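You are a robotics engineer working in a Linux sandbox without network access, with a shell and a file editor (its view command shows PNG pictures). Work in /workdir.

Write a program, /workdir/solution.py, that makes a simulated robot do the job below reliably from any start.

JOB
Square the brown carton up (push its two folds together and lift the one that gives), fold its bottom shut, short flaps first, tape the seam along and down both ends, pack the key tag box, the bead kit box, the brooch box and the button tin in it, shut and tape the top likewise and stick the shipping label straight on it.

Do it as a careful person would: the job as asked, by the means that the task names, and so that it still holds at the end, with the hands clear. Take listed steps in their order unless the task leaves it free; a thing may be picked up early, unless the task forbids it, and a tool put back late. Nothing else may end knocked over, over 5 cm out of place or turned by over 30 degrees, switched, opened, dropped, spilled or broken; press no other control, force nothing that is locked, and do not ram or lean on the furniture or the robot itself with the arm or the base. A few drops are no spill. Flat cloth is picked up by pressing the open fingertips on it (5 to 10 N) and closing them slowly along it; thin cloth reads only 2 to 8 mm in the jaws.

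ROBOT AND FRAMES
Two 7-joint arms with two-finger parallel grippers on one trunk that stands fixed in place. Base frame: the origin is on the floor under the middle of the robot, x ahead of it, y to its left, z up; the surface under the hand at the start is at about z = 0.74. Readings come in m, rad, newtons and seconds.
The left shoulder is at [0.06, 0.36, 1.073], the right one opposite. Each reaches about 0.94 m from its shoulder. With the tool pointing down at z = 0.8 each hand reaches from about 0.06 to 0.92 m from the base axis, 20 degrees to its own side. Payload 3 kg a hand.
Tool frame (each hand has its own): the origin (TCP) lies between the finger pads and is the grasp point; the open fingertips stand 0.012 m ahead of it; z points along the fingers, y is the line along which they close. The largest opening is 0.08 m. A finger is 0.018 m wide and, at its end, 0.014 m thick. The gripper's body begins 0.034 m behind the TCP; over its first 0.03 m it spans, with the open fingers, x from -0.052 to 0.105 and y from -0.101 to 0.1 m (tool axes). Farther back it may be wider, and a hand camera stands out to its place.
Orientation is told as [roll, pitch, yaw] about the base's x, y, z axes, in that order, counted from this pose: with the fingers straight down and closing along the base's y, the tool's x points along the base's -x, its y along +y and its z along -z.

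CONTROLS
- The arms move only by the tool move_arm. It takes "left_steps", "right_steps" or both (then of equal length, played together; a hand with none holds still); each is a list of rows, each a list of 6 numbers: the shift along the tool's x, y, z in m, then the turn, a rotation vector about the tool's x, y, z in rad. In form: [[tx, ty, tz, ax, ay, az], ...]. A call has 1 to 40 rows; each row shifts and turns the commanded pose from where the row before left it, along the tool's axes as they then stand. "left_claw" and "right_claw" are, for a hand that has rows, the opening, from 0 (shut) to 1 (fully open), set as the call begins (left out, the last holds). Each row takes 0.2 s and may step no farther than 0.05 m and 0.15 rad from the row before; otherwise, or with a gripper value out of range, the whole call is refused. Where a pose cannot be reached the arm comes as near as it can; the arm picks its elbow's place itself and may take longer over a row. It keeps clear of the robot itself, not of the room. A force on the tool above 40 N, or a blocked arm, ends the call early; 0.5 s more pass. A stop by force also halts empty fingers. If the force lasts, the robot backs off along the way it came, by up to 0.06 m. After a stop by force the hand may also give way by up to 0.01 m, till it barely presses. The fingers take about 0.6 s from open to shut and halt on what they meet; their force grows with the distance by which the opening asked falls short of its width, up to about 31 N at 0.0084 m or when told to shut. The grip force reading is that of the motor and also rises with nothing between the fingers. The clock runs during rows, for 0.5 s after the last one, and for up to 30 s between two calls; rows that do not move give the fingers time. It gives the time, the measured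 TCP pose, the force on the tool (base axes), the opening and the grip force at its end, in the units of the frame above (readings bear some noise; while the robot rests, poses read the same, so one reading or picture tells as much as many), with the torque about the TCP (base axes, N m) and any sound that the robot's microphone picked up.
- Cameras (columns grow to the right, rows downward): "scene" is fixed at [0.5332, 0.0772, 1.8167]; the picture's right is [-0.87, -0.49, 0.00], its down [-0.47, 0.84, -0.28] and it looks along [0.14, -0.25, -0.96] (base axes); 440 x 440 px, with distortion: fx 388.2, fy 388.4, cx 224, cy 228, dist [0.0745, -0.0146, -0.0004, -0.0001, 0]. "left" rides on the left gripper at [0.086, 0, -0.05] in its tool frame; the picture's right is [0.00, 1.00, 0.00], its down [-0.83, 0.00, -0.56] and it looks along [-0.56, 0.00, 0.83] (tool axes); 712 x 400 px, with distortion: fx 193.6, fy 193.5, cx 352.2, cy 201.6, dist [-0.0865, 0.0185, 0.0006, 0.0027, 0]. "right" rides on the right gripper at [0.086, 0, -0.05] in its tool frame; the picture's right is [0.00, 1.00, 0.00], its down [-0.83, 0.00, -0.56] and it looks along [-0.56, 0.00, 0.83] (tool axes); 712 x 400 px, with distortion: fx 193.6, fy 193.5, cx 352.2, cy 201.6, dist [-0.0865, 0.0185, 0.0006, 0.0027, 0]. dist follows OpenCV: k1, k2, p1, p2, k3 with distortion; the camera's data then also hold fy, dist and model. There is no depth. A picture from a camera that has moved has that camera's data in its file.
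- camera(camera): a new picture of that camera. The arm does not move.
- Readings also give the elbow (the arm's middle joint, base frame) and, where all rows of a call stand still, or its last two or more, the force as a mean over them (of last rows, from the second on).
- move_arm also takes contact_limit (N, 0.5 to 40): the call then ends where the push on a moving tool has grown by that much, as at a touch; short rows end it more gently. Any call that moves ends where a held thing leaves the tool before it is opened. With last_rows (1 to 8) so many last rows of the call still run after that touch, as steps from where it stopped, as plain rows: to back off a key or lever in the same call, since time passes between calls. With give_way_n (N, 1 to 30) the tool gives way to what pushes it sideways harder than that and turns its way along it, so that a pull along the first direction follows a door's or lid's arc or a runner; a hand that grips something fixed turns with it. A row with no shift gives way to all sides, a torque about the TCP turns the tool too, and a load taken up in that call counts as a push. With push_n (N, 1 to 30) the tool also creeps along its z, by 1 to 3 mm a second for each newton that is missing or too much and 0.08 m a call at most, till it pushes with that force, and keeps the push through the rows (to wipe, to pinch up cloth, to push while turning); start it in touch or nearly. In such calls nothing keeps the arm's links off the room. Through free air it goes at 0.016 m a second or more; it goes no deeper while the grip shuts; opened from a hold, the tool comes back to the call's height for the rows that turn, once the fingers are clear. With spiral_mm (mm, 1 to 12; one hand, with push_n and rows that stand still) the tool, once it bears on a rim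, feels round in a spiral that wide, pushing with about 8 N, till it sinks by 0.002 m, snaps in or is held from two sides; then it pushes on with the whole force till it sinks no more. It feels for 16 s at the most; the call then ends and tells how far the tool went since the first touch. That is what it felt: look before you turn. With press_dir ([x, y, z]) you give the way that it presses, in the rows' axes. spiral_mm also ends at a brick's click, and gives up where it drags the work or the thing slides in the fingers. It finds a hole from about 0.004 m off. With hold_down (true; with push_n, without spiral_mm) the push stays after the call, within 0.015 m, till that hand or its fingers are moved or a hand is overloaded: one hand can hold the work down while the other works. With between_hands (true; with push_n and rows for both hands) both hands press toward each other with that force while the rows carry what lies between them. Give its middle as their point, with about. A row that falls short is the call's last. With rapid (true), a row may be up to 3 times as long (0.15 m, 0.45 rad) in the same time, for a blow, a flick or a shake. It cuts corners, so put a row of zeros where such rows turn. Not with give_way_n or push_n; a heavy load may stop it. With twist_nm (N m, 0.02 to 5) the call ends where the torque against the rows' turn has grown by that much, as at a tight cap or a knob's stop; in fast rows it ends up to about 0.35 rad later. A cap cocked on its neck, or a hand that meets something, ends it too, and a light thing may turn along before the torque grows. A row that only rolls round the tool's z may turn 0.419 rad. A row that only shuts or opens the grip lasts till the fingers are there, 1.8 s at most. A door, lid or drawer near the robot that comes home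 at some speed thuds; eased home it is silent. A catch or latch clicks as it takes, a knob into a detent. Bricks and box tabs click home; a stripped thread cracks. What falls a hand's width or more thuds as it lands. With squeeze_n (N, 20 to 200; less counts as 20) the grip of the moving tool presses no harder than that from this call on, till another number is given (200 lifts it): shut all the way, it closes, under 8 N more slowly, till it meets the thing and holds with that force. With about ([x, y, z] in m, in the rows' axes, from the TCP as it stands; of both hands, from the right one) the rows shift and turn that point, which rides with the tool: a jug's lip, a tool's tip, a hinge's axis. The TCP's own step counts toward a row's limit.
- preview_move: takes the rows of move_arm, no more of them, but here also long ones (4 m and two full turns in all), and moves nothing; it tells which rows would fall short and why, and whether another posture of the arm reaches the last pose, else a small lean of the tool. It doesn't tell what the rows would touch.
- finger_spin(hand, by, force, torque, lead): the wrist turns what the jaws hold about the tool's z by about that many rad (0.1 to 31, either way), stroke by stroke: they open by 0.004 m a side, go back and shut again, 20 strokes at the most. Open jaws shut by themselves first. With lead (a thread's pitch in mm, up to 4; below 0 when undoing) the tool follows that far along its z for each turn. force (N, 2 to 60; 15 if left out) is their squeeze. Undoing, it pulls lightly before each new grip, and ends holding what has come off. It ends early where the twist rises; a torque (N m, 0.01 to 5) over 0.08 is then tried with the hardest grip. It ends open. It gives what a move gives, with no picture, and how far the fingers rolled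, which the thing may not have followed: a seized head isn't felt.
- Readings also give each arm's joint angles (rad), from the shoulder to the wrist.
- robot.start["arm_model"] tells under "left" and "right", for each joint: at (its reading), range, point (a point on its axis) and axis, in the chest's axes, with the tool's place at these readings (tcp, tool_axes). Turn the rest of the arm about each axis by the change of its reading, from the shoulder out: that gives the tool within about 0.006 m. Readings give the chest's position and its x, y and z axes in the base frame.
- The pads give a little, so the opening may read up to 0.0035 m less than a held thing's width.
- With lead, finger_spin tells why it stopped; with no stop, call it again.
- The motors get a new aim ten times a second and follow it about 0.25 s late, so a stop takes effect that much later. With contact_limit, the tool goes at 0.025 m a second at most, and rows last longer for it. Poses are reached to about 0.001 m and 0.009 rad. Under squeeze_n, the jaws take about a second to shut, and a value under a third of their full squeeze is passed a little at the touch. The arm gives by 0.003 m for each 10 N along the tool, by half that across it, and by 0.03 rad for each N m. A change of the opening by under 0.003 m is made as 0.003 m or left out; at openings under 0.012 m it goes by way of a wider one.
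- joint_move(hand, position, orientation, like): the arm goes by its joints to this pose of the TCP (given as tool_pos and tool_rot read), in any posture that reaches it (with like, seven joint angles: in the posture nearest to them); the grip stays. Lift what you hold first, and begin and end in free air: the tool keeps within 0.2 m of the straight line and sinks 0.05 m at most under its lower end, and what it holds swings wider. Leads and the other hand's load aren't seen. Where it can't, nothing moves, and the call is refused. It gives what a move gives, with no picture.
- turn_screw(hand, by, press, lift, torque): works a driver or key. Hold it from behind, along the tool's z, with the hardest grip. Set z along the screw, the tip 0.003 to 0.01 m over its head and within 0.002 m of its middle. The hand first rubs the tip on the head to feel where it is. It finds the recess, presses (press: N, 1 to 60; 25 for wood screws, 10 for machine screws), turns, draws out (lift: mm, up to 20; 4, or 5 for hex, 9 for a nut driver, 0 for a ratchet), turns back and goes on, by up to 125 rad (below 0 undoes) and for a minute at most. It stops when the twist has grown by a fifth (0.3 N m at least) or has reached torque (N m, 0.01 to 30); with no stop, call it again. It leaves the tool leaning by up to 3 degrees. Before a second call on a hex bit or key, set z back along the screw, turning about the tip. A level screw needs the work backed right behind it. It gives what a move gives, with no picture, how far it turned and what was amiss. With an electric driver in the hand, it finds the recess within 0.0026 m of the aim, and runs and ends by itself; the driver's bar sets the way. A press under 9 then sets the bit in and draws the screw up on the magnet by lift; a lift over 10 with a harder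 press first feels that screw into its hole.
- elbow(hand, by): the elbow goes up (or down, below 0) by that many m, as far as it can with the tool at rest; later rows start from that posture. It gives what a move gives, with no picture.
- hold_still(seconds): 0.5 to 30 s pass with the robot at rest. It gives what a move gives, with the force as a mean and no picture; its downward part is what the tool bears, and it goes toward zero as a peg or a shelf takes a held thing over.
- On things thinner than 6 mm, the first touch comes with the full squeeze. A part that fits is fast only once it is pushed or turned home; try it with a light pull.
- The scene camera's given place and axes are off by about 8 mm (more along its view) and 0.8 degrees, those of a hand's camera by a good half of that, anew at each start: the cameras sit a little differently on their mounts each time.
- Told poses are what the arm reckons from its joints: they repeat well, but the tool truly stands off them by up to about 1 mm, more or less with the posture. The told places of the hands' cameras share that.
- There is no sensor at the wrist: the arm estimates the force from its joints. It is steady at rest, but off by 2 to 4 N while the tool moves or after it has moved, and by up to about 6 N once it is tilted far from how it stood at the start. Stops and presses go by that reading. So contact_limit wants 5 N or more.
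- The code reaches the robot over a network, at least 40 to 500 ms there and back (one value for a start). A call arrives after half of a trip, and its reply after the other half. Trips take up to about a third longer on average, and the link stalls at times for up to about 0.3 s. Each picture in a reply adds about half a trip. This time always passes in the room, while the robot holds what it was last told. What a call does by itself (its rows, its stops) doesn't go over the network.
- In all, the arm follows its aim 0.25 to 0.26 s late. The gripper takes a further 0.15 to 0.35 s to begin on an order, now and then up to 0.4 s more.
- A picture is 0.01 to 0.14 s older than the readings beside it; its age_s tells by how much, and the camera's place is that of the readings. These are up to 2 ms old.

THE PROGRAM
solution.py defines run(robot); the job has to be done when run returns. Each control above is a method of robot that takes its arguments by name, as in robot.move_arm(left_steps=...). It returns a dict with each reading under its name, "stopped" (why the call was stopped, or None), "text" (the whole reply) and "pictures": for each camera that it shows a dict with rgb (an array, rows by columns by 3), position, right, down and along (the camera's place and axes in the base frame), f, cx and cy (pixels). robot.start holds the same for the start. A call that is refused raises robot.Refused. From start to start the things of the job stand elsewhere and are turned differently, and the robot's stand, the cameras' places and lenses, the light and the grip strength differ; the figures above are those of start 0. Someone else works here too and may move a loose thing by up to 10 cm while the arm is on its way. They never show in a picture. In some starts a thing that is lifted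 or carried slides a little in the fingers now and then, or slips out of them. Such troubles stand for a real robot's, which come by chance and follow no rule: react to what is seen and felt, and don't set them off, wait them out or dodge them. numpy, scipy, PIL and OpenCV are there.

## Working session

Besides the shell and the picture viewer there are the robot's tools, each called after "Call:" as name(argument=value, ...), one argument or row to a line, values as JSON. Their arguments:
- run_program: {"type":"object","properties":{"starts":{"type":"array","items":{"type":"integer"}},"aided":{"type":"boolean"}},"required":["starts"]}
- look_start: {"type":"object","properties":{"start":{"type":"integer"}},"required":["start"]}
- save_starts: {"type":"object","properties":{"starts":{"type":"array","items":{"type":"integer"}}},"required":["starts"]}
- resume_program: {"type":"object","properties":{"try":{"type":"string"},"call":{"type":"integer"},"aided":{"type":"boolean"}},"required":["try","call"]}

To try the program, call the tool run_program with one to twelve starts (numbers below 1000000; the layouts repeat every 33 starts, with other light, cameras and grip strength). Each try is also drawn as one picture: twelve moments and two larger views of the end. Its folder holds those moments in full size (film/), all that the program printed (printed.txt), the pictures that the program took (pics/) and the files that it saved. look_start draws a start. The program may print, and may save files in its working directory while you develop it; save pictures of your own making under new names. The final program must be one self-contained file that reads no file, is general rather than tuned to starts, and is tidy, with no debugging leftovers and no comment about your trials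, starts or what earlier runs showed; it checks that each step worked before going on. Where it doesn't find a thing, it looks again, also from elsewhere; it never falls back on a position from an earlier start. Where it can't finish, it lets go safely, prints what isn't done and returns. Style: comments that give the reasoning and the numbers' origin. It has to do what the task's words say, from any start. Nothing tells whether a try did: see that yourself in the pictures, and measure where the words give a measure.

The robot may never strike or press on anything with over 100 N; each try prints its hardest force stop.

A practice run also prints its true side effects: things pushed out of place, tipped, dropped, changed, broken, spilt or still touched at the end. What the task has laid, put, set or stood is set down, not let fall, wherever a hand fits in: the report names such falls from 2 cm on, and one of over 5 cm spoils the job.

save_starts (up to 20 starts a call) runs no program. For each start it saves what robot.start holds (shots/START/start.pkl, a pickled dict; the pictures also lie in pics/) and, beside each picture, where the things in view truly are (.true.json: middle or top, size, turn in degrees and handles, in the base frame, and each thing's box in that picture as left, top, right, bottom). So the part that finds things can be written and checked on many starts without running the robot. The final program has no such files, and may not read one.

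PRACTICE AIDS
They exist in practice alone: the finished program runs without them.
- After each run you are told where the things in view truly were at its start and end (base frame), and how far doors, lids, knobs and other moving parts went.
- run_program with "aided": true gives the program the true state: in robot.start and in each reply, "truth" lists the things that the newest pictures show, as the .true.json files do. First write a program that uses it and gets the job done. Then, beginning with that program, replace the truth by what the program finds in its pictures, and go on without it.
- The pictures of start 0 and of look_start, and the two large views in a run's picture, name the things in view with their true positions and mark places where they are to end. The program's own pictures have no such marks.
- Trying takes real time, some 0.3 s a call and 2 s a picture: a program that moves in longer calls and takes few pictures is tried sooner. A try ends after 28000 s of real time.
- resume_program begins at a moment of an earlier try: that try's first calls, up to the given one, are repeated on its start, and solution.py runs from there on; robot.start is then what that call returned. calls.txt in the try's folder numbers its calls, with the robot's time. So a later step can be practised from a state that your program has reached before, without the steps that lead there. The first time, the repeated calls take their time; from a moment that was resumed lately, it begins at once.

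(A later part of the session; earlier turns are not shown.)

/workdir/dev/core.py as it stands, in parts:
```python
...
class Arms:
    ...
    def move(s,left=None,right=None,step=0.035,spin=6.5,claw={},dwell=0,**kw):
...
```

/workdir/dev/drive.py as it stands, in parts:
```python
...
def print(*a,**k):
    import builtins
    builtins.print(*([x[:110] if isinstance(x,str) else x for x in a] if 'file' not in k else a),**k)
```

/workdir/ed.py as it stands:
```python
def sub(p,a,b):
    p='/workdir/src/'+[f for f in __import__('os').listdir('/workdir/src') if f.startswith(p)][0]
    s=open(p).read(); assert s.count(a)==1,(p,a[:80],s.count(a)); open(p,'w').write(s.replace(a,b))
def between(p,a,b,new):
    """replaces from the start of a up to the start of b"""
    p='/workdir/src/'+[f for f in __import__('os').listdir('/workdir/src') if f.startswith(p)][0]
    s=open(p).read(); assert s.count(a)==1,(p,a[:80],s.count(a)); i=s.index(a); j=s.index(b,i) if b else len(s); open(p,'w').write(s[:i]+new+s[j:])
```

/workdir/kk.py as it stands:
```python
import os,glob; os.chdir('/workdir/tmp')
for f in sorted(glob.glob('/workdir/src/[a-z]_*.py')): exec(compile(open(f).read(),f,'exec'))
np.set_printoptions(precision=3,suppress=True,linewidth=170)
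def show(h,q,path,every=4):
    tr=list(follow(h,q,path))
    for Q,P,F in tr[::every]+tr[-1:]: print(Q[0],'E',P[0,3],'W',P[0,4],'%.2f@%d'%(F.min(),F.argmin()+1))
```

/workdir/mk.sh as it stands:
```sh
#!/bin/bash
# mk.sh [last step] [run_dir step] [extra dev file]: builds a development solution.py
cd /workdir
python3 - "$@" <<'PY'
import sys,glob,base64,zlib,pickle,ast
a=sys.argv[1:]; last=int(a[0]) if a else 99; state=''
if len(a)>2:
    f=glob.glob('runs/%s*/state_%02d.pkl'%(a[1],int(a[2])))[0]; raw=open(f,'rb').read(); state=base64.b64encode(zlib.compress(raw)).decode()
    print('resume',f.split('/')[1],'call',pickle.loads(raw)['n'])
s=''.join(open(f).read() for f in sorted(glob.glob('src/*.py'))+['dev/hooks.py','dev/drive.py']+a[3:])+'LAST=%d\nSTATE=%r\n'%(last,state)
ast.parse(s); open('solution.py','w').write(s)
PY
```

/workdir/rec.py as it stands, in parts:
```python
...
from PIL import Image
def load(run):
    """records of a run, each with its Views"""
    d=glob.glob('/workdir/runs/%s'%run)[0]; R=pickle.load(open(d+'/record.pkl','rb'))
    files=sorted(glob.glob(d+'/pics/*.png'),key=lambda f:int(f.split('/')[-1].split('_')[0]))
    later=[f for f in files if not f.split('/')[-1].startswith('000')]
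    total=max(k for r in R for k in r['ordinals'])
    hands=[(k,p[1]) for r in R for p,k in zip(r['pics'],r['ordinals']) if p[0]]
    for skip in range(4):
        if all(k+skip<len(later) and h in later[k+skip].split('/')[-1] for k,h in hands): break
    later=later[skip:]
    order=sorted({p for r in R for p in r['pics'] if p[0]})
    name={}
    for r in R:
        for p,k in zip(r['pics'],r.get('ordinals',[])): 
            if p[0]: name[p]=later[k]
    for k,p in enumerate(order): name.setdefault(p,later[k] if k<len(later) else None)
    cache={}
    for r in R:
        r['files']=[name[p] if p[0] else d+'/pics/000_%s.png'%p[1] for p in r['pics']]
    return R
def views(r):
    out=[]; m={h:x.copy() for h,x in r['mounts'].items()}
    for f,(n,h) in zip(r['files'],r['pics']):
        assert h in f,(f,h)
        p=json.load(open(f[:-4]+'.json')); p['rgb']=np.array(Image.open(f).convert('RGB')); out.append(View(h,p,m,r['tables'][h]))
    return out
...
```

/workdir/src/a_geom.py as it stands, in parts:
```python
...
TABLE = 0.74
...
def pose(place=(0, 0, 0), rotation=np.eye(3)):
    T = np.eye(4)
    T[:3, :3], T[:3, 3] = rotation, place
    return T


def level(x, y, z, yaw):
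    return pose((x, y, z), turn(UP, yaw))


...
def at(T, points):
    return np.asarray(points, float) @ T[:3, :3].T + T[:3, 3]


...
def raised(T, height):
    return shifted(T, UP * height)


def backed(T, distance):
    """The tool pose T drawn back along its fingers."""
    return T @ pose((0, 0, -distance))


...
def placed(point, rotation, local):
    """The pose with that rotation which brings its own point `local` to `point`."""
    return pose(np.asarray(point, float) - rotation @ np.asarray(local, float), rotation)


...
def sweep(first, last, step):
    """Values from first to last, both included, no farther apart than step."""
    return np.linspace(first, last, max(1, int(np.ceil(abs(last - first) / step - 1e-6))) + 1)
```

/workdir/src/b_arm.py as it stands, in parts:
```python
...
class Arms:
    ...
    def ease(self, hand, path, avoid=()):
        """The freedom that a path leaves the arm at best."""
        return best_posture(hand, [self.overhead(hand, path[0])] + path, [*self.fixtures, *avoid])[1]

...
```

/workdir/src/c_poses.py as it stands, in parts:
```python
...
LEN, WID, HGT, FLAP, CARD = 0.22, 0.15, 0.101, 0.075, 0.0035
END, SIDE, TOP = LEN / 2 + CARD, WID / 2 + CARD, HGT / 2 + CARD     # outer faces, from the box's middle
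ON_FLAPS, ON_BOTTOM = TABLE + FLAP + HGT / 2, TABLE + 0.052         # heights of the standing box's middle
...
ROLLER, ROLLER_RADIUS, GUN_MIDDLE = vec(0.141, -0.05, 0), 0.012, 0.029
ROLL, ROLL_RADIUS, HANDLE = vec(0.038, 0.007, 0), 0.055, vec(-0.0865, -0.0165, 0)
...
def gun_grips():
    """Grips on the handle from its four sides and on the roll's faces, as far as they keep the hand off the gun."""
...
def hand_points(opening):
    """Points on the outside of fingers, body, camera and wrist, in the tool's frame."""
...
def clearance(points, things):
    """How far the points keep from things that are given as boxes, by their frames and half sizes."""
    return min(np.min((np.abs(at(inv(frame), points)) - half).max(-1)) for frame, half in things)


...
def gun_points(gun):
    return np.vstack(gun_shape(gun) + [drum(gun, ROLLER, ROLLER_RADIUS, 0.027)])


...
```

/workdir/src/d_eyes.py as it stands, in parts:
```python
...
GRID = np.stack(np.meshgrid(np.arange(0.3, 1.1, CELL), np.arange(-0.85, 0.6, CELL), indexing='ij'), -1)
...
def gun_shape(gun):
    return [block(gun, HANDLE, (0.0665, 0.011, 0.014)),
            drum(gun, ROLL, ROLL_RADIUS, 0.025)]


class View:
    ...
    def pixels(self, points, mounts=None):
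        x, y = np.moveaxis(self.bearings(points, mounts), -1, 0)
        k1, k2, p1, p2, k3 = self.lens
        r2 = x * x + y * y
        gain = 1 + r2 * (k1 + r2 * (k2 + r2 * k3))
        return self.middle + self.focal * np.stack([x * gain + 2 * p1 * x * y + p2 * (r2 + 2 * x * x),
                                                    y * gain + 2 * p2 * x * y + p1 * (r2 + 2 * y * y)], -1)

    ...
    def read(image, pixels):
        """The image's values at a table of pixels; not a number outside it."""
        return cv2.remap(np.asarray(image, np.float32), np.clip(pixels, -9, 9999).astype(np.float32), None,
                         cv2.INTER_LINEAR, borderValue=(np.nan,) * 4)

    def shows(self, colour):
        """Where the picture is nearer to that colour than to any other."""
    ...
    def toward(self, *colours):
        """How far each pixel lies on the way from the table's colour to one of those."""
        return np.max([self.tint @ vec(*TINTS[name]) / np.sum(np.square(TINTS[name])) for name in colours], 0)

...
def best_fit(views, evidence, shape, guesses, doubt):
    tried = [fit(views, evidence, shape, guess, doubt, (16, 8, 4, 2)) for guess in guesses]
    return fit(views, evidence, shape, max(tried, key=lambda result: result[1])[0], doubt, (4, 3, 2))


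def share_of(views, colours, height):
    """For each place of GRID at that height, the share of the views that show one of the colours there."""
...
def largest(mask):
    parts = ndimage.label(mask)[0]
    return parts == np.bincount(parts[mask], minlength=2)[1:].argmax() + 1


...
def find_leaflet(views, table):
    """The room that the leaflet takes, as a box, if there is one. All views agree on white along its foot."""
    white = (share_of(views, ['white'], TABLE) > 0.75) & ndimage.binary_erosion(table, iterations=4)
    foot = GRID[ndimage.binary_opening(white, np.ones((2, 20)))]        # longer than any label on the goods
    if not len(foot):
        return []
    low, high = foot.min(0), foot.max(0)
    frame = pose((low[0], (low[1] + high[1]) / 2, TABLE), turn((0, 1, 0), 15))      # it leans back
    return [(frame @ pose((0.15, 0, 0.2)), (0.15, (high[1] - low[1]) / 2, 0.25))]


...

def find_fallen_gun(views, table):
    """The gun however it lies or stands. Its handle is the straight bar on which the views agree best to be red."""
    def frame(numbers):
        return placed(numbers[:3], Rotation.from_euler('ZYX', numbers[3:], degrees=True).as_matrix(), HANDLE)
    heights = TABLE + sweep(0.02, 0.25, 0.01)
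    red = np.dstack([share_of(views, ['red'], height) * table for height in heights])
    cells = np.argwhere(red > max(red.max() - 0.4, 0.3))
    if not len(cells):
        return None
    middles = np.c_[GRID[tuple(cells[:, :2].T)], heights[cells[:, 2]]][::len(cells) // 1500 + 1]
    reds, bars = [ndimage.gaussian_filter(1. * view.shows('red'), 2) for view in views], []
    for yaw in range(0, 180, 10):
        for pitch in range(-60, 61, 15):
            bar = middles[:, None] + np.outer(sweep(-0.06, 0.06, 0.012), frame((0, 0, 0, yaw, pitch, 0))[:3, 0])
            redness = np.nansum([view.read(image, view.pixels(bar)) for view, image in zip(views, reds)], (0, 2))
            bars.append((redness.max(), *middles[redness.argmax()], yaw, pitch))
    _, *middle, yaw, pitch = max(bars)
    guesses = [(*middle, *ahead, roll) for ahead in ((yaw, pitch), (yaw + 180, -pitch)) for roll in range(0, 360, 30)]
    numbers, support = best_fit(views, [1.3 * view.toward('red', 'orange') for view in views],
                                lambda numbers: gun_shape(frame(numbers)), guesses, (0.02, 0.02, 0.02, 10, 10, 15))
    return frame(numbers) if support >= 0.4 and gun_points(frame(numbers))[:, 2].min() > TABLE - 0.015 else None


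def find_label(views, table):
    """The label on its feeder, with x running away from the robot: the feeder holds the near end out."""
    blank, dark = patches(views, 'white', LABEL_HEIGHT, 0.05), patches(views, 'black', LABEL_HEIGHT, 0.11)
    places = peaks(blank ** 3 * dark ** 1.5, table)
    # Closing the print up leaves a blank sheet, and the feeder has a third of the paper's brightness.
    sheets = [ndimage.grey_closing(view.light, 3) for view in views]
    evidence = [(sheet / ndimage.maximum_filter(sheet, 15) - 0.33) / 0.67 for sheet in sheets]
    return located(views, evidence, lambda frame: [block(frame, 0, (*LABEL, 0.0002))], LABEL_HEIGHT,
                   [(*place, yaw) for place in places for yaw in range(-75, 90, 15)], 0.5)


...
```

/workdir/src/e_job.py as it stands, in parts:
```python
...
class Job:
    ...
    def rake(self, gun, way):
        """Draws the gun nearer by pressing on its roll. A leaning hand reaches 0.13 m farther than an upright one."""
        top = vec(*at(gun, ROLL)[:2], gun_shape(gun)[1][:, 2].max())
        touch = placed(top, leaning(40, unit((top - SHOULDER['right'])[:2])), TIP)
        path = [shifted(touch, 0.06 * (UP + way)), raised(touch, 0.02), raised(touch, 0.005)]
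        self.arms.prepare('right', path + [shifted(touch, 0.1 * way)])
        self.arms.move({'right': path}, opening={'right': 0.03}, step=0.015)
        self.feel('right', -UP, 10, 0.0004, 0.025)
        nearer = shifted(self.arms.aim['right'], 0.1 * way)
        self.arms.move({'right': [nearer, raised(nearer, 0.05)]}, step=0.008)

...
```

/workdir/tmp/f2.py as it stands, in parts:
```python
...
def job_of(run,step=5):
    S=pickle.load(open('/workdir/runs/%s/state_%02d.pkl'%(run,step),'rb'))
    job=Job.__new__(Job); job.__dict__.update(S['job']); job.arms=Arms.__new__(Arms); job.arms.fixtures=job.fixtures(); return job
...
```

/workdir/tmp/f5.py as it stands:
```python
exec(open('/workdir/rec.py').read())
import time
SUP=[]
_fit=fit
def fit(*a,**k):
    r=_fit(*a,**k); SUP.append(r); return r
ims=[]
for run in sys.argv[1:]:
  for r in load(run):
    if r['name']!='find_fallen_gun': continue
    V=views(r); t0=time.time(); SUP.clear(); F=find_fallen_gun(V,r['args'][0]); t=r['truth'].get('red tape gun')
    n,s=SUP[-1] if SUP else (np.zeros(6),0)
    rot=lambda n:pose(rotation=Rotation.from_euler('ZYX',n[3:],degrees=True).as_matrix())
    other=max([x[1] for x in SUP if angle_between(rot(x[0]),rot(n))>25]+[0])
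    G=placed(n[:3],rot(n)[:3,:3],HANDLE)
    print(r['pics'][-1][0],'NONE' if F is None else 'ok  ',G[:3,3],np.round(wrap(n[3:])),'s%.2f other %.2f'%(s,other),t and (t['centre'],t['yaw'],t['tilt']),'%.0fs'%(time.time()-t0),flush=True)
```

View /workdir/tmp/a.png

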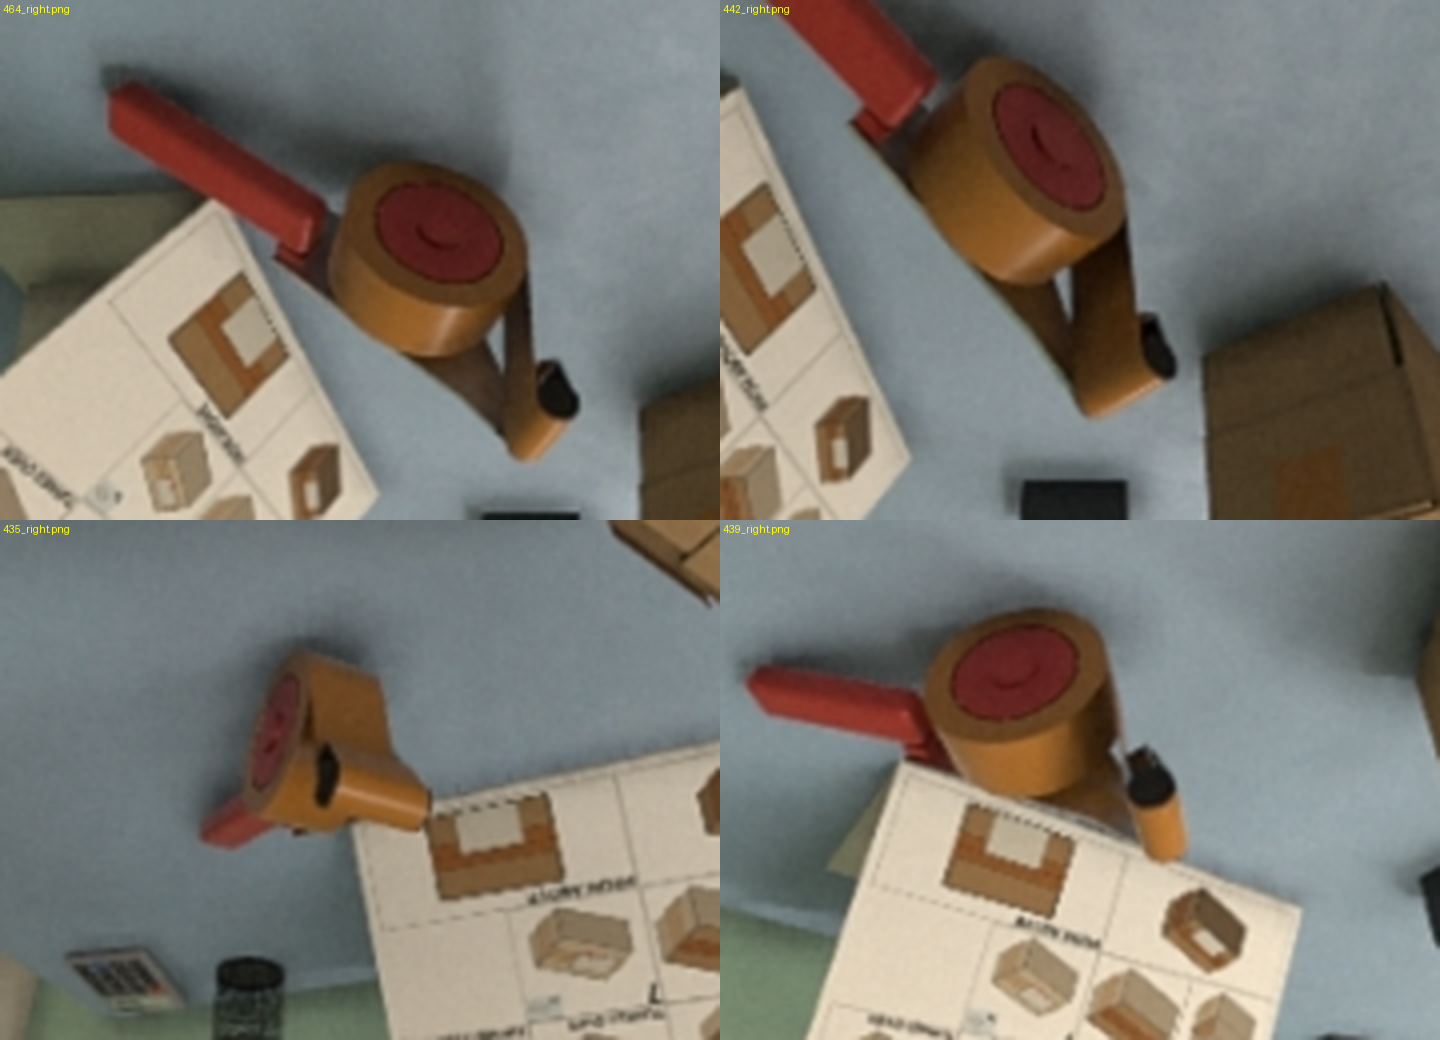

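```bash
cd /workdir/tmp && cat > f8.py <<'E'
exec(open('/workdir/tmp/f2.py').read().split("if __name__")[0])
job=job_of('111_start18'); job.box=level(0.547,-0.093,ON_FLAPS,-52)
print(job.front,job.gun[:3,3],[(at(F,(-.15,0,-.2)),h) for F,h in job.leaflet])
import json
for c in ('scene','right','left'):
  for t in json.load(open('/workdir/shots/18/pics/000_%s.true.json'%c))['things']:
    if 'leaf' in t['name'] or 'instr' in t['name'] or 'sheet' in t['name']: print(t)
things = job.leaflet + [(raised(job.box, -FLAP), (END, SIDE, TOP + FLAP)), (pose(), (2, 2, TABLE))]
for c,yaw in (((0.82,-0.392,0.787),135),((0.843,-0.395,0.787),154)):
  gun=pose(c,Rotation.from_euler('ZYX',(yaw,-21.5,-91),degrees=True).as_matrix())
  print(c,at(gun,ROLL),at(gun,ROLLER))
  for g in gun_grips():
    T=gun@g
    if T[2,2]>0: continue
    P=np.vstack([at(backed(T,b),hand_points(0.08)) for b in (0,0.06)])
    cl=[clearance(P,[t]) for t in things]
    if cl[2]<0: continue
    print(np.round(g[:3,3],3),'z',np.round(T[:3,2],2),'x',np.round(T[:3,0],2),np.round(cl,3),'ease %.2f'%job.arms.ease('right',[backed(T,0.08),T,raised(T,0.04)]))
E
python3 f8.py
```

```text
0.42 [ 0.638 -0.455  0.769] [(array([ 0.81 , -0.102,  0.74 ]), (0.15, np.float64(0.2875000000000003), 0.25))]
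(0.82, -0.392, 0.787) [ 0.793 -0.365  0.794] [ 0.74  -0.313  0.885]
[-0.045 -0.016  0.   ] z [-0.25  0.27 -0.93] x [-0.66  0.66  0.37] [-0.046  0.261  0.03 ] ease -85.61
[-0.045 -0.016  0.   ] z [-0.25  0.27 -0.93] x [ 0.66 -0.66 -0.37] [-0.046  0.303  0.03 ] ease -82.33
[-0.045 -0.016  0.   ] z [-0.53  0.55 -0.65] x [-0.47  0.45  0.76] [-0.03   0.312  0.03 ] ease -207.53
[-0.045 -0.016  0.   ] z [-0.66  0.68 -0.32] x [-0.23  0.21  0.95] [-0.018  0.317  0.01 ] ease -257.41
[-0.07  -0.016  0.   ] z [-0.01  0.03 -1.  ] x [ 0.7  -0.71 -0.03] [-0.039  0.308  0.024] ease -9.99
[-0.07  -0.016  0.   ] z [-0.25  0.27 -0.93] x [-0.66  0.66  0.37] [-0.03   0.284  0.021] ease -109.21
[-0.07  -0.016  0.   ] z [-0.25  0.27 -0.93] x [ 0.66 -0.66 -0.37] [-0.03   0.326  0.021] ease -183.18
[-0.07  -0.016  0.   ] z [-0.53  0.55 -0.65] x [-0.47  0.45  0.76] [-0.014  0.335  0.02 ] ease -278.70
[-0.07  -0.016  0.   ] z [-0.66  0.68 -0.32] x [-0.23  0.21  0.95] [-0.002  0.34   0.001] ease -304.57
[ 0.02  -0.024  0.   ] z [-0.54  0.56 -0.62] x [ 0.45 -0.43 -0.78] [-0.043  0.259  0.032] ease -252.49
[ 0.02  -0.024  0.   ] z [-0.54  0.56 -0.62] x [-0.45  0.43  0.78] [-0.043  0.259  0.061] ease -118.61
[ 0.032 -0.028  0.   ] z [-0.36  0.38 -0.85] x [ 0.61 -0.6  -0.52] [-0.049  0.248  0.069] ease -59.90
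[ 0.032 -0.028  0.   ] z [-0.36  0.38 -0.85] x [-0.61  0.6   0.52] [-0.049  0.212  0.069] ease -38.86
[ 0.044 -0.028  0.   ] z [-0.13  0.15 -0.98] x [ 0.69 -0.7  -0.2 ] [-0.052  0.215  0.075] ease 0.43
[ 0.056 -0.024  0.   ] z [ 0.12 -0.09 -0.99] x [ 0.69 -0.71  0.15] [-0.033  0.162  0.076] ease 0.76
(0.843, -0.395, 0.787) [ 0.809 -0.378  0.794] [ 0.741 -0.346  0.885]
[-0.045 -0.016  0.   ] z [-0.32  0.18 -0.93] x [-0.84  0.41  0.37] [-0.07   0.272  0.03 ] ease -319.86
[-0.045 -0.016  0.   ] z [-0.32  0.18 -0.93] x [ 0.84 -0.41 -0.37] [-0.07   0.291  0.03 ] ease -289.39
[-0.045 -0.016  0.   ] z [-0.68  0.35 -0.65] x [-0.59  0.28  0.76] [-0.06   0.312  0.03 ] ease -266.18
[-0.045 -0.016  0.   ] z [-0.85  0.43 -0.32] x [-0.29  0.13  0.95] [-0.053  0.313  0.01 ] ease -359.20
[-0.07  -0.016  0.   ] z [-0.02  0.03 -1.  ] x [ 0.9  -0.44 -0.03] [-0.066  0.3    0.024] ease -68.43
[-0.07  -0.016  0.   ] z [-0.32  0.18 -0.93] x [-0.84  0.41  0.37] [-0.06   0.293  0.021] ease -167.14
[-0.07  -0.016  0.   ] z [-0.32  0.18 -0.93] x [ 0.84 -0.41 -0.37] [-0.06   0.312  0.021] ease -225.49
[-0.07  -0.016  0.   ] z [-0.68  0.35 -0.65] x [-0.59  0.28  0.76] [-0.05   0.332  0.02 ] ease -306.74
[-0.07  -0.016  0.   ] z [-0.85  0.43 -0.32] x [-0.29  0.13  0.95] [-0.043  0.334  0.001] ease -354.66
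[ 0.02  -0.024  0.   ] z [-0.7   0.36 -0.62] x [ 0.56 -0.27 -0.78] [-0.068  0.261  0.032] ease -309.52
[ 0.02  -0.024  0.   ] z [-0.7   0.36 -0.62] x [-0.56  0.27  0.78] [-0.068  0.261  0.061] ease -306.04
[ 0.032 -0.028  0.   ] z [-0.46  0.24 -0.85] x [ 0.77 -0.37 -0.52] [-0.071  0.238  0.069] ease -184.01
[ 0.032 -0.028  0.   ] z [-0.46  0.24 -0.85] x [-0.77  0.37  0.52] [-0.071  0.228  0.069] ease -235.24
[ 0.044 -0.028  0.   ] z [-0.17  0.1  -0.98] x [ 0.88 -0.43 -0.2 ] [-0.05   0.214  0.075] ease -0.53
[ 0.056 -0.024  0.   ] z [ 0.14 -0.05 -0.99] x [ 0.89 -0.44  0.15] [-0.026  0.176  0.076] ease 0.70
```

```bash
cd /workdir/tmp && cat > f9.py <<'E'
exec(open('/workdir/rec.py').read())
R=[r for r in load('114_start18') if r['name']=='find_fallen_gun']
V=views(R[1]); print(R[1]['files'])
def tri(obs):
    return optimize.least_squares(lambda p:np.concatenate([v.pixels(p[None])[0]-uv for v,uv in obs]),(0.85,-0.3,0.8))
for name,obs in (('foot',[(V[2],(254,160)),(V[1],(309,208))]),('top',[(V[2],(140,257)),(V[1],(286,295)),(V[0],(400,297))]),('foot2',[(V[2],(294,233)),(V[1],(403,234)),(V[0],(524,179))])):
    r=tri(obs); print(name,r.x,np.round(r.fun,1))
E
python3 f9.py
```

```text
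['/workdir/runs/114_start18/pics/442_right.png', '/workdir/runs/114_start18/pics/457_right.png', '/workdir/runs/114_start18/pics/461_right.png']
foot [ 0.836 -0.6    0.772] [-0.3  0.8 -0.4 -1.1]
top [ 0.733 -0.618  1.108] [ 20.2  66.8 -36.3  36.3  -0.8  -6.4]
foot2 [ 0.631 -0.484  0.995] [  41.3  -11.5 -114.8    8.5  -67.5   15.2]
```

```bash
cd /workdir && sed -i 's/^def load(run):/def load(run,skips=range(4)):/; s/for skip in range(4):/for skip in skips:/' rec.py && cd tmp && sed -i "s/load('114_start18')/load('114_start18',[1])/" f7.py f9.py && sed -i 's/(V\[2\],(254,160)),(V\[1\],(309,208))/(V[2],(254,160)),(V[1],(309,208))/' f9.py && python3 f9.py && python3 f7.py
```

```text
['/workdir/runs/114_start18/pics/457_right.png', '/workdir/runs/114_start18/pics/461_right.png', '/workdir/runs/114_start18/pics/464_right.png']
foot [ 0.931 -0.411  0.778] [-0.1  0.5 -0.2 -0.6]
top [ 1.098 -0.386  1.004] [ 0.1  0.2 -0.7 -0.2  0.4 -0.1]
foot2 [0.953 0.037 0.742] [-0.4  0.4 -0.1  1.8 -0.6 -1.5]
2167 1.0 [ 0.7   -0.515  0.76 ] [0.965 0.15  0.99 ]
[21.99   0.805 -0.395  0.79  40.    45.   ]
[21.974  0.815 -0.39   0.78  50.    45.   ]
[21.83   0.805 -0.39   0.78  30.    45.   ]
[21.818  0.83  -0.38   0.76  60.    45.   ]
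[21.793  0.805 -0.39   0.78  50.    60.   ]
[21.672  0.805 -0.39   0.78  60.    60.   ]
[21.654  0.805 -0.39   0.78  40.    60.   ]
[21.325  0.82  -0.39   0.77  70.    60.   ]
[21.322  0.83  -0.38   0.76  70.    45.   ]
[21.213  0.815 -0.375  0.76  40.    30.   ]
[ 21.148   0.925  -0.43    0.77  170.    -30.   ]
[21.078  0.925 -0.43   0.77   0.    30.   ]
[21.071  0.805 -0.39   0.78  30.    60.   ]
[21.068  0.81  -0.385  0.77  20.    45.   ]
[ 0.921 -0.433  0.771] [ 0.809 -0.378  0.794]
```

```bash
cd /workdir && grep -H "mounts" runs/*/log.txt | sed 's/mounts.*front/front/' | cut -c1-110 | tail -30; python3 - <<'E'
import json
for s in (18,9,13):
    T={}
    for c in ('scene','left','right'):
        T.update({t['name']:t for t in json.load(open('/workdir/shots/%d/pics/000_%s.true.json'%(s,c)))['things']})
    print(s,{n:t['centre'] for n,t in T.items() if 'flap' not in n and 'wall' not in n})
E
```

```text
runs/093_start9/log.txt:  front 0.425 back 0.974
runs/094_start0/log.txt:  front 0.525 back 1.034
runs/094_start13/log.txt:  front 0.425 back 0.945
runs/094_start4/log.txt:  front 0.375 back 0.825
runs/094_start9/log.txt:  front 0.425 back 0.975
runs/096_start0/log.txt:  front 0.515 [0.975 -0.372 0.213]
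runs/096_start13/log.txt:  front 0.420 [0.95 -0.282 0.213]
runs/096_start4/log.txt:  front 0.375 [0.82 -0.317 0.223]
runs/096_start9/log.txt:  front 0.420 [0.965 -0.115 0.205]
runs/106_start18/log.txt:  front 0.420 [0.81 -0.102 0.288]
runs/106_start19/log.txt:  front 0.420 [0.985 -0.262 0.208]
runs/106_start24/log.txt:  front 0.465 [1.04 -0.117 0.208]
runs/106_start4/log.txt:  front 0.375 [0.82 -0.315 0.225]
runs/106_start9/log.txt:  front 0.420 [0.965 -0.115 0.205]
runs/107_start18/log.txt:  front 0.420 [0.81 -0.102 0.288]
runs/107_start19/log.txt:  front 0.420 [0.985 -0.262 0.208]
runs/107_start22/log.txt:  front 0.420 [0.89 -0.465 0.16]
runs/107_start9/log.txt:  front 0.420 [0.965 -0.112 0.208]
runs/108_start18/log.txt:  front 0.420 [0.81 -0.102 0.288]
runs/108_start19/log.txt:  front 0.420 [0.985 -0.265 0.21]
runs/108_start22/log.txt:  front 0.420 [0.89 -0.457 0.168]
runs/108_start4/log.txt:  front 0.375 [0.82 -0.315 0.225]
runs/109_start19/log.txt:  front 0.420 [0.985 -0.262 0.208]
runs/109_start4/log.txt:  front 0.375 [0.82 -0.317 0.223]
runs/110_start19/log.txt:  front 0.420 [0.985 -0.262 0.208]
runs/110_start4/log.txt:  front 0.375 [0.82 -0.317 0.223]
runs/111_start0/log.txt:  front 0.515 [0.975 -0.372 0.213]
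runs/111_start13/log.txt:  front 0.420 [0.95 -0.28 0.21]
runs/111_start18/log.txt:  front 0.420 [0.81 -0.102 0.288]
runs/111_start22/log.txt:  front 0.420 [0.89 -0.465 0.16]Traceback (most recent call last):
  File "<stdin>", line 6, in <module>
KeyError: 'centre'
```

```bash
cd /workdir && cat > tmp/e.py <<'E'
exec(open('/workdir/ed.py').read())
between('d',"def find_fallen_gun","def find_label",'''def find_fallen_gun(views, table):
    """The gun however it lies or stands. Its handle is one of the straight bars on which the views agree to be red."""
    def frame(numbers):
        return placed(numbers[:3], Rotation.from_euler('ZYX', numbers[3:], degrees=True).as_matrix(), HANDLE)
    heights = TABLE + sweep(0.02, 0.25, 0.01)
    red = np.dstack([share_of(views, ['red'], height) * table for height in heights])
    cells = np.argwhere(red > max(red.max() - 0.4, 0.3))
    if not len(cells):
        return None
    middles = np.c_[GRID[tuple(cells[:, :2].T)], heights[cells[:, 2]]][::len(cells) // 1500 + 1]
    reds = [ndimage.gaussian_filter(1. * view.shows('red'), 2) for view in views]

    def redness(yaw, pitch):
        bars = middles[:, None] + np.outer(sweep(-0.06, 0.06, 0.012), frame((0, 0, 0, yaw, pitch, 0))[:3, 0])
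        return np.nansum([view.read(image, view.pixels(bars)) for view, image in zip(views, reds)], (0, 2))
    ways = list(product(range(0, 180, 10), range(-60, 61, 15)))
    scores, guesses = np.array([redness(*way) for way in ways]), []
    for _ in range(3):
        way, best = np.unravel_index(scores.argmax(), scores.shape)
        (yaw, pitch), middle = ways[way], middles[best]
        guesses += [(*middle, *ahead, roll) for ahead in ((yaw, pitch), (yaw + 180, -pitch)) for roll in range(0, 360, 30)]
        scores[:, np.linalg.norm(middles - middle, axis=1) < 0.07] = 0
    numbers, support = best_fit(views, [1.3 * view.toward('red', 'orange') for view in views],
                                lambda numbers: gun_shape(frame(numbers)), guesses, (0.02, 0.02, 0.02, 10, 10, 15))
    return frame(numbers) if support >= 0.4 and gun_points(frame(numbers))[:, 2].min() > TABLE - 0.015 else None


''')
sub('d',"""    foot = GRID[ndimage.binary_opening(white, np.ones((2, 20)))]        # longer than any label on the goods
    if not len(foot):
        return []
    low, high = foot.min(0), foot.max(0)
""","""    lines = ndimage.binary_opening(white, np.ones((2, 26)))     # longer than any label
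    if not lines.any():
        return []
    foot = GRID[largest(lines)]
    low, high = foot.min(0), foot.max(0)
""")
sub('e',"self.arms.move({'right': path}, opening={'right': 0.03}, step=0.015)","self.arms.move({'right': path}, opening={'right': 0}, step=0.015)")
E
cat ed.py; python3 tmp/e.py && cd tmp && sed -i 's/for r in load(run):/for r in load(run,[1] if "114" in run else range(4))[:8]:/' f5.py && python3 f5.py 114_start18
```

```text
def sub(p,a,b):
    p='/workdir/src/'+[f for f in __import__('os').listdir('/workdir/src') if f.startswith(p)][0]
    s=open(p).read(); assert s.count(a)==1,(p,a[:80],s.count(a)); open(p,'w').write(s.replace(a,b))
def between(p,a,b,new):
    """replaces from the start of a up to the start of b"""
    p='/workdir/src/'+[f for f in __import__('os').listdir('/workdir/src') if f.startswith(p)][0]
    s=open(p).read(); assert s.count(a)==1,(p,a[:80],s.count(a)); i=s.index(a); j=s.index(b,i) if b else len(s); open(p,'w').write(s[:i]+new+s[j:])
393 ok   [ 0.82  -0.392  0.787] [135. -22. -92.] s0.64 other 0.49 ([0.817, -0.392, 0.789], 134.0, 90) 2s
414 ok   [ 0.846 -0.394  0.787] [154. -22. -87.] s0.62 other 0.54 ([0.843, -0.395, 0.789], 154.0, 90) 2s
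424 ok   [ 0.847 -0.393  0.787] [154. -22. -86.] s0.65 other 0.45 None 2s
436 NONE [0.924 0.286 0.9  ] [  26.   13. -169.] s0.14 other 0.12 None 2s
445 ok   [ 0.846 -0.394  0.787] [155. -22. -88.] s0.61 other 0.53 ([0.843, -0.395, 0.789], 154.0, 90) 2s
455 ok   [ 0.846 -0.393  0.787] [155. -22. -87.] s0.67 other 0.48 None 2s
467 NONE [0.914 0.289 0.863] [  29.   21. -165.] s0.16 other 0.12 None 2s
476 ok   [ 0.846 -0.395  0.787] [154. -22. -89.] s0.61 other 0.51 ([0.843, -0.395, 0.789], 154.0, 90) 2s
```

```bash
cd /workdir && cat > tmp/e.py <<'E'
exec(open('/workdir/ed.py').read())
between('d',"    lines = ndimage.binary_opening(white","    low, high = foot",'''    lines = ndimage.binary_opening(white, np.ones((2, 20)))     # longer than any label on the goods
    if not lines.any():
        return []
    # What lies before it may cut the foot into parts. The shipping label isn't in line with the largest of them.
    foot = GRID[lines & (np.abs(GRID[..., 0] - GRID[largest(lines), 0].mean()) < 0.04)]
''')
E
python3 tmp/e.py && cat dev/hooks.py lg2.sh && ./mk.sh 99
```

```text
import pickle, json, time
LOG=open('log.txt','a')
def fmt(x):
    if isinstance(x,np.ndarray): return '['+' '.join(('%.4f'%v).rstrip('0').rstrip('.') for v in x.ravel())+']'
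    if isinstance(x,float): return '%.4g'%x
    return str(x)
def log(*a):
    print(*[fmt(x) for x in a],file=LOG); LOG.flush()
class Proxy:
    """logs each call"""
    def __init__(s,robot,base=0):
        s.r=robot; s.start=robot.start; s.Refused=robot.Refused; s.n=base; s.k=0; s.truth={}; s.fresh=[]; s.note(robot.start); s.quiet=False
    def note(s,r):
        if r.get('truth') is not None:
            s.fresh=[t['name'].replace('brown carton ','') for t in r['truth']]
            for n,t in zip(s.fresh,r['truth']): s.truth[n]=t
    def __getattr__(s,name):
        def f(**kw):
            try: r=getattr(s.r,name)(**kw)
            except s.Refused as e:
                log('  REFUSED',name,str(e)[:200]); s.n+=1; raise
            s.n+=1
            if name=='camera': s.k+=1; s.note(r); return r
            if name=='preview_move': return r
            hs=[h for h in HANDS if h+'_steps' in kw or kw.get('hand')==h]
            out='#%d t%.0f %s'%(s.n,r['time_s'],'' if name=='move_arm' else name)
            for h in hs:
                out+=' %s %s F%s w%.4f'%(h[0].upper(),fmt(np.round(r[h+'_tool_pos'],3)),fmt(np.round(r[h+'_contact_force'],1)),r[h+'_width'])
                if name=='joint_move': out+=' q'+fmt(np.round(r[h+'_joint angles'],2))
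            extra=[l for l in r['text'].split('\n') if l and not l.startswith(('time_s','left','right','chest','stops so far'))]
            log(out,('>> '+' | '.join(extra)[:200]) if extra else '')
            return r
        return f
    def tell(s,c='scene',tag=''):
        s.camera(camera=c); T=s.truth; out=[]
        for n in s.fresh:
            if 'now' in T[n]: out.append('%s=%.0f'%(''.join(w[0] for w in n.split()),T[n]['now']))
        out.sort()
        for n in ('brown carton','red tape gun'):
            if n in s.fresh: out.append('%s %s yaw %s tilt %s'%(n.split()[-1],T[n]['centre'],T[n]['yaw'],T[n]['tilt']))
        log('  TRUTH#%d'%s.n,tag,' '.join(out))
#!/bin/bash
# short report of the latest run
N=$(ls /workdir/runs | sort | tail -1 | cut -d_ -f1)
for R in /workdir/runs/${N}_start*; do echo "== $R"; grep -E "FAIL|DONE|GAVE|REF|thud|passed its|stuck_label|on_feeder|NONE|None" $R/log.txt | cut -c1-${1:-170}; grep in_box $R/log.txt | awk '{printf "%s:%s ",$3,$4}'; echo;  grep "CHECK.*taped" $R/log.txt | awk '{printf "%s ",$6}'; echo; grep INHAND $R/log.txt | sed 's/.*\[/[/; s/ told.*//' | tr '\n' ' '; echo; grep -E "^STEP" $R/log.txt | sed 's/.*call //; s/ t.*//' | tr '\n' ' '; echo; done; date
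```

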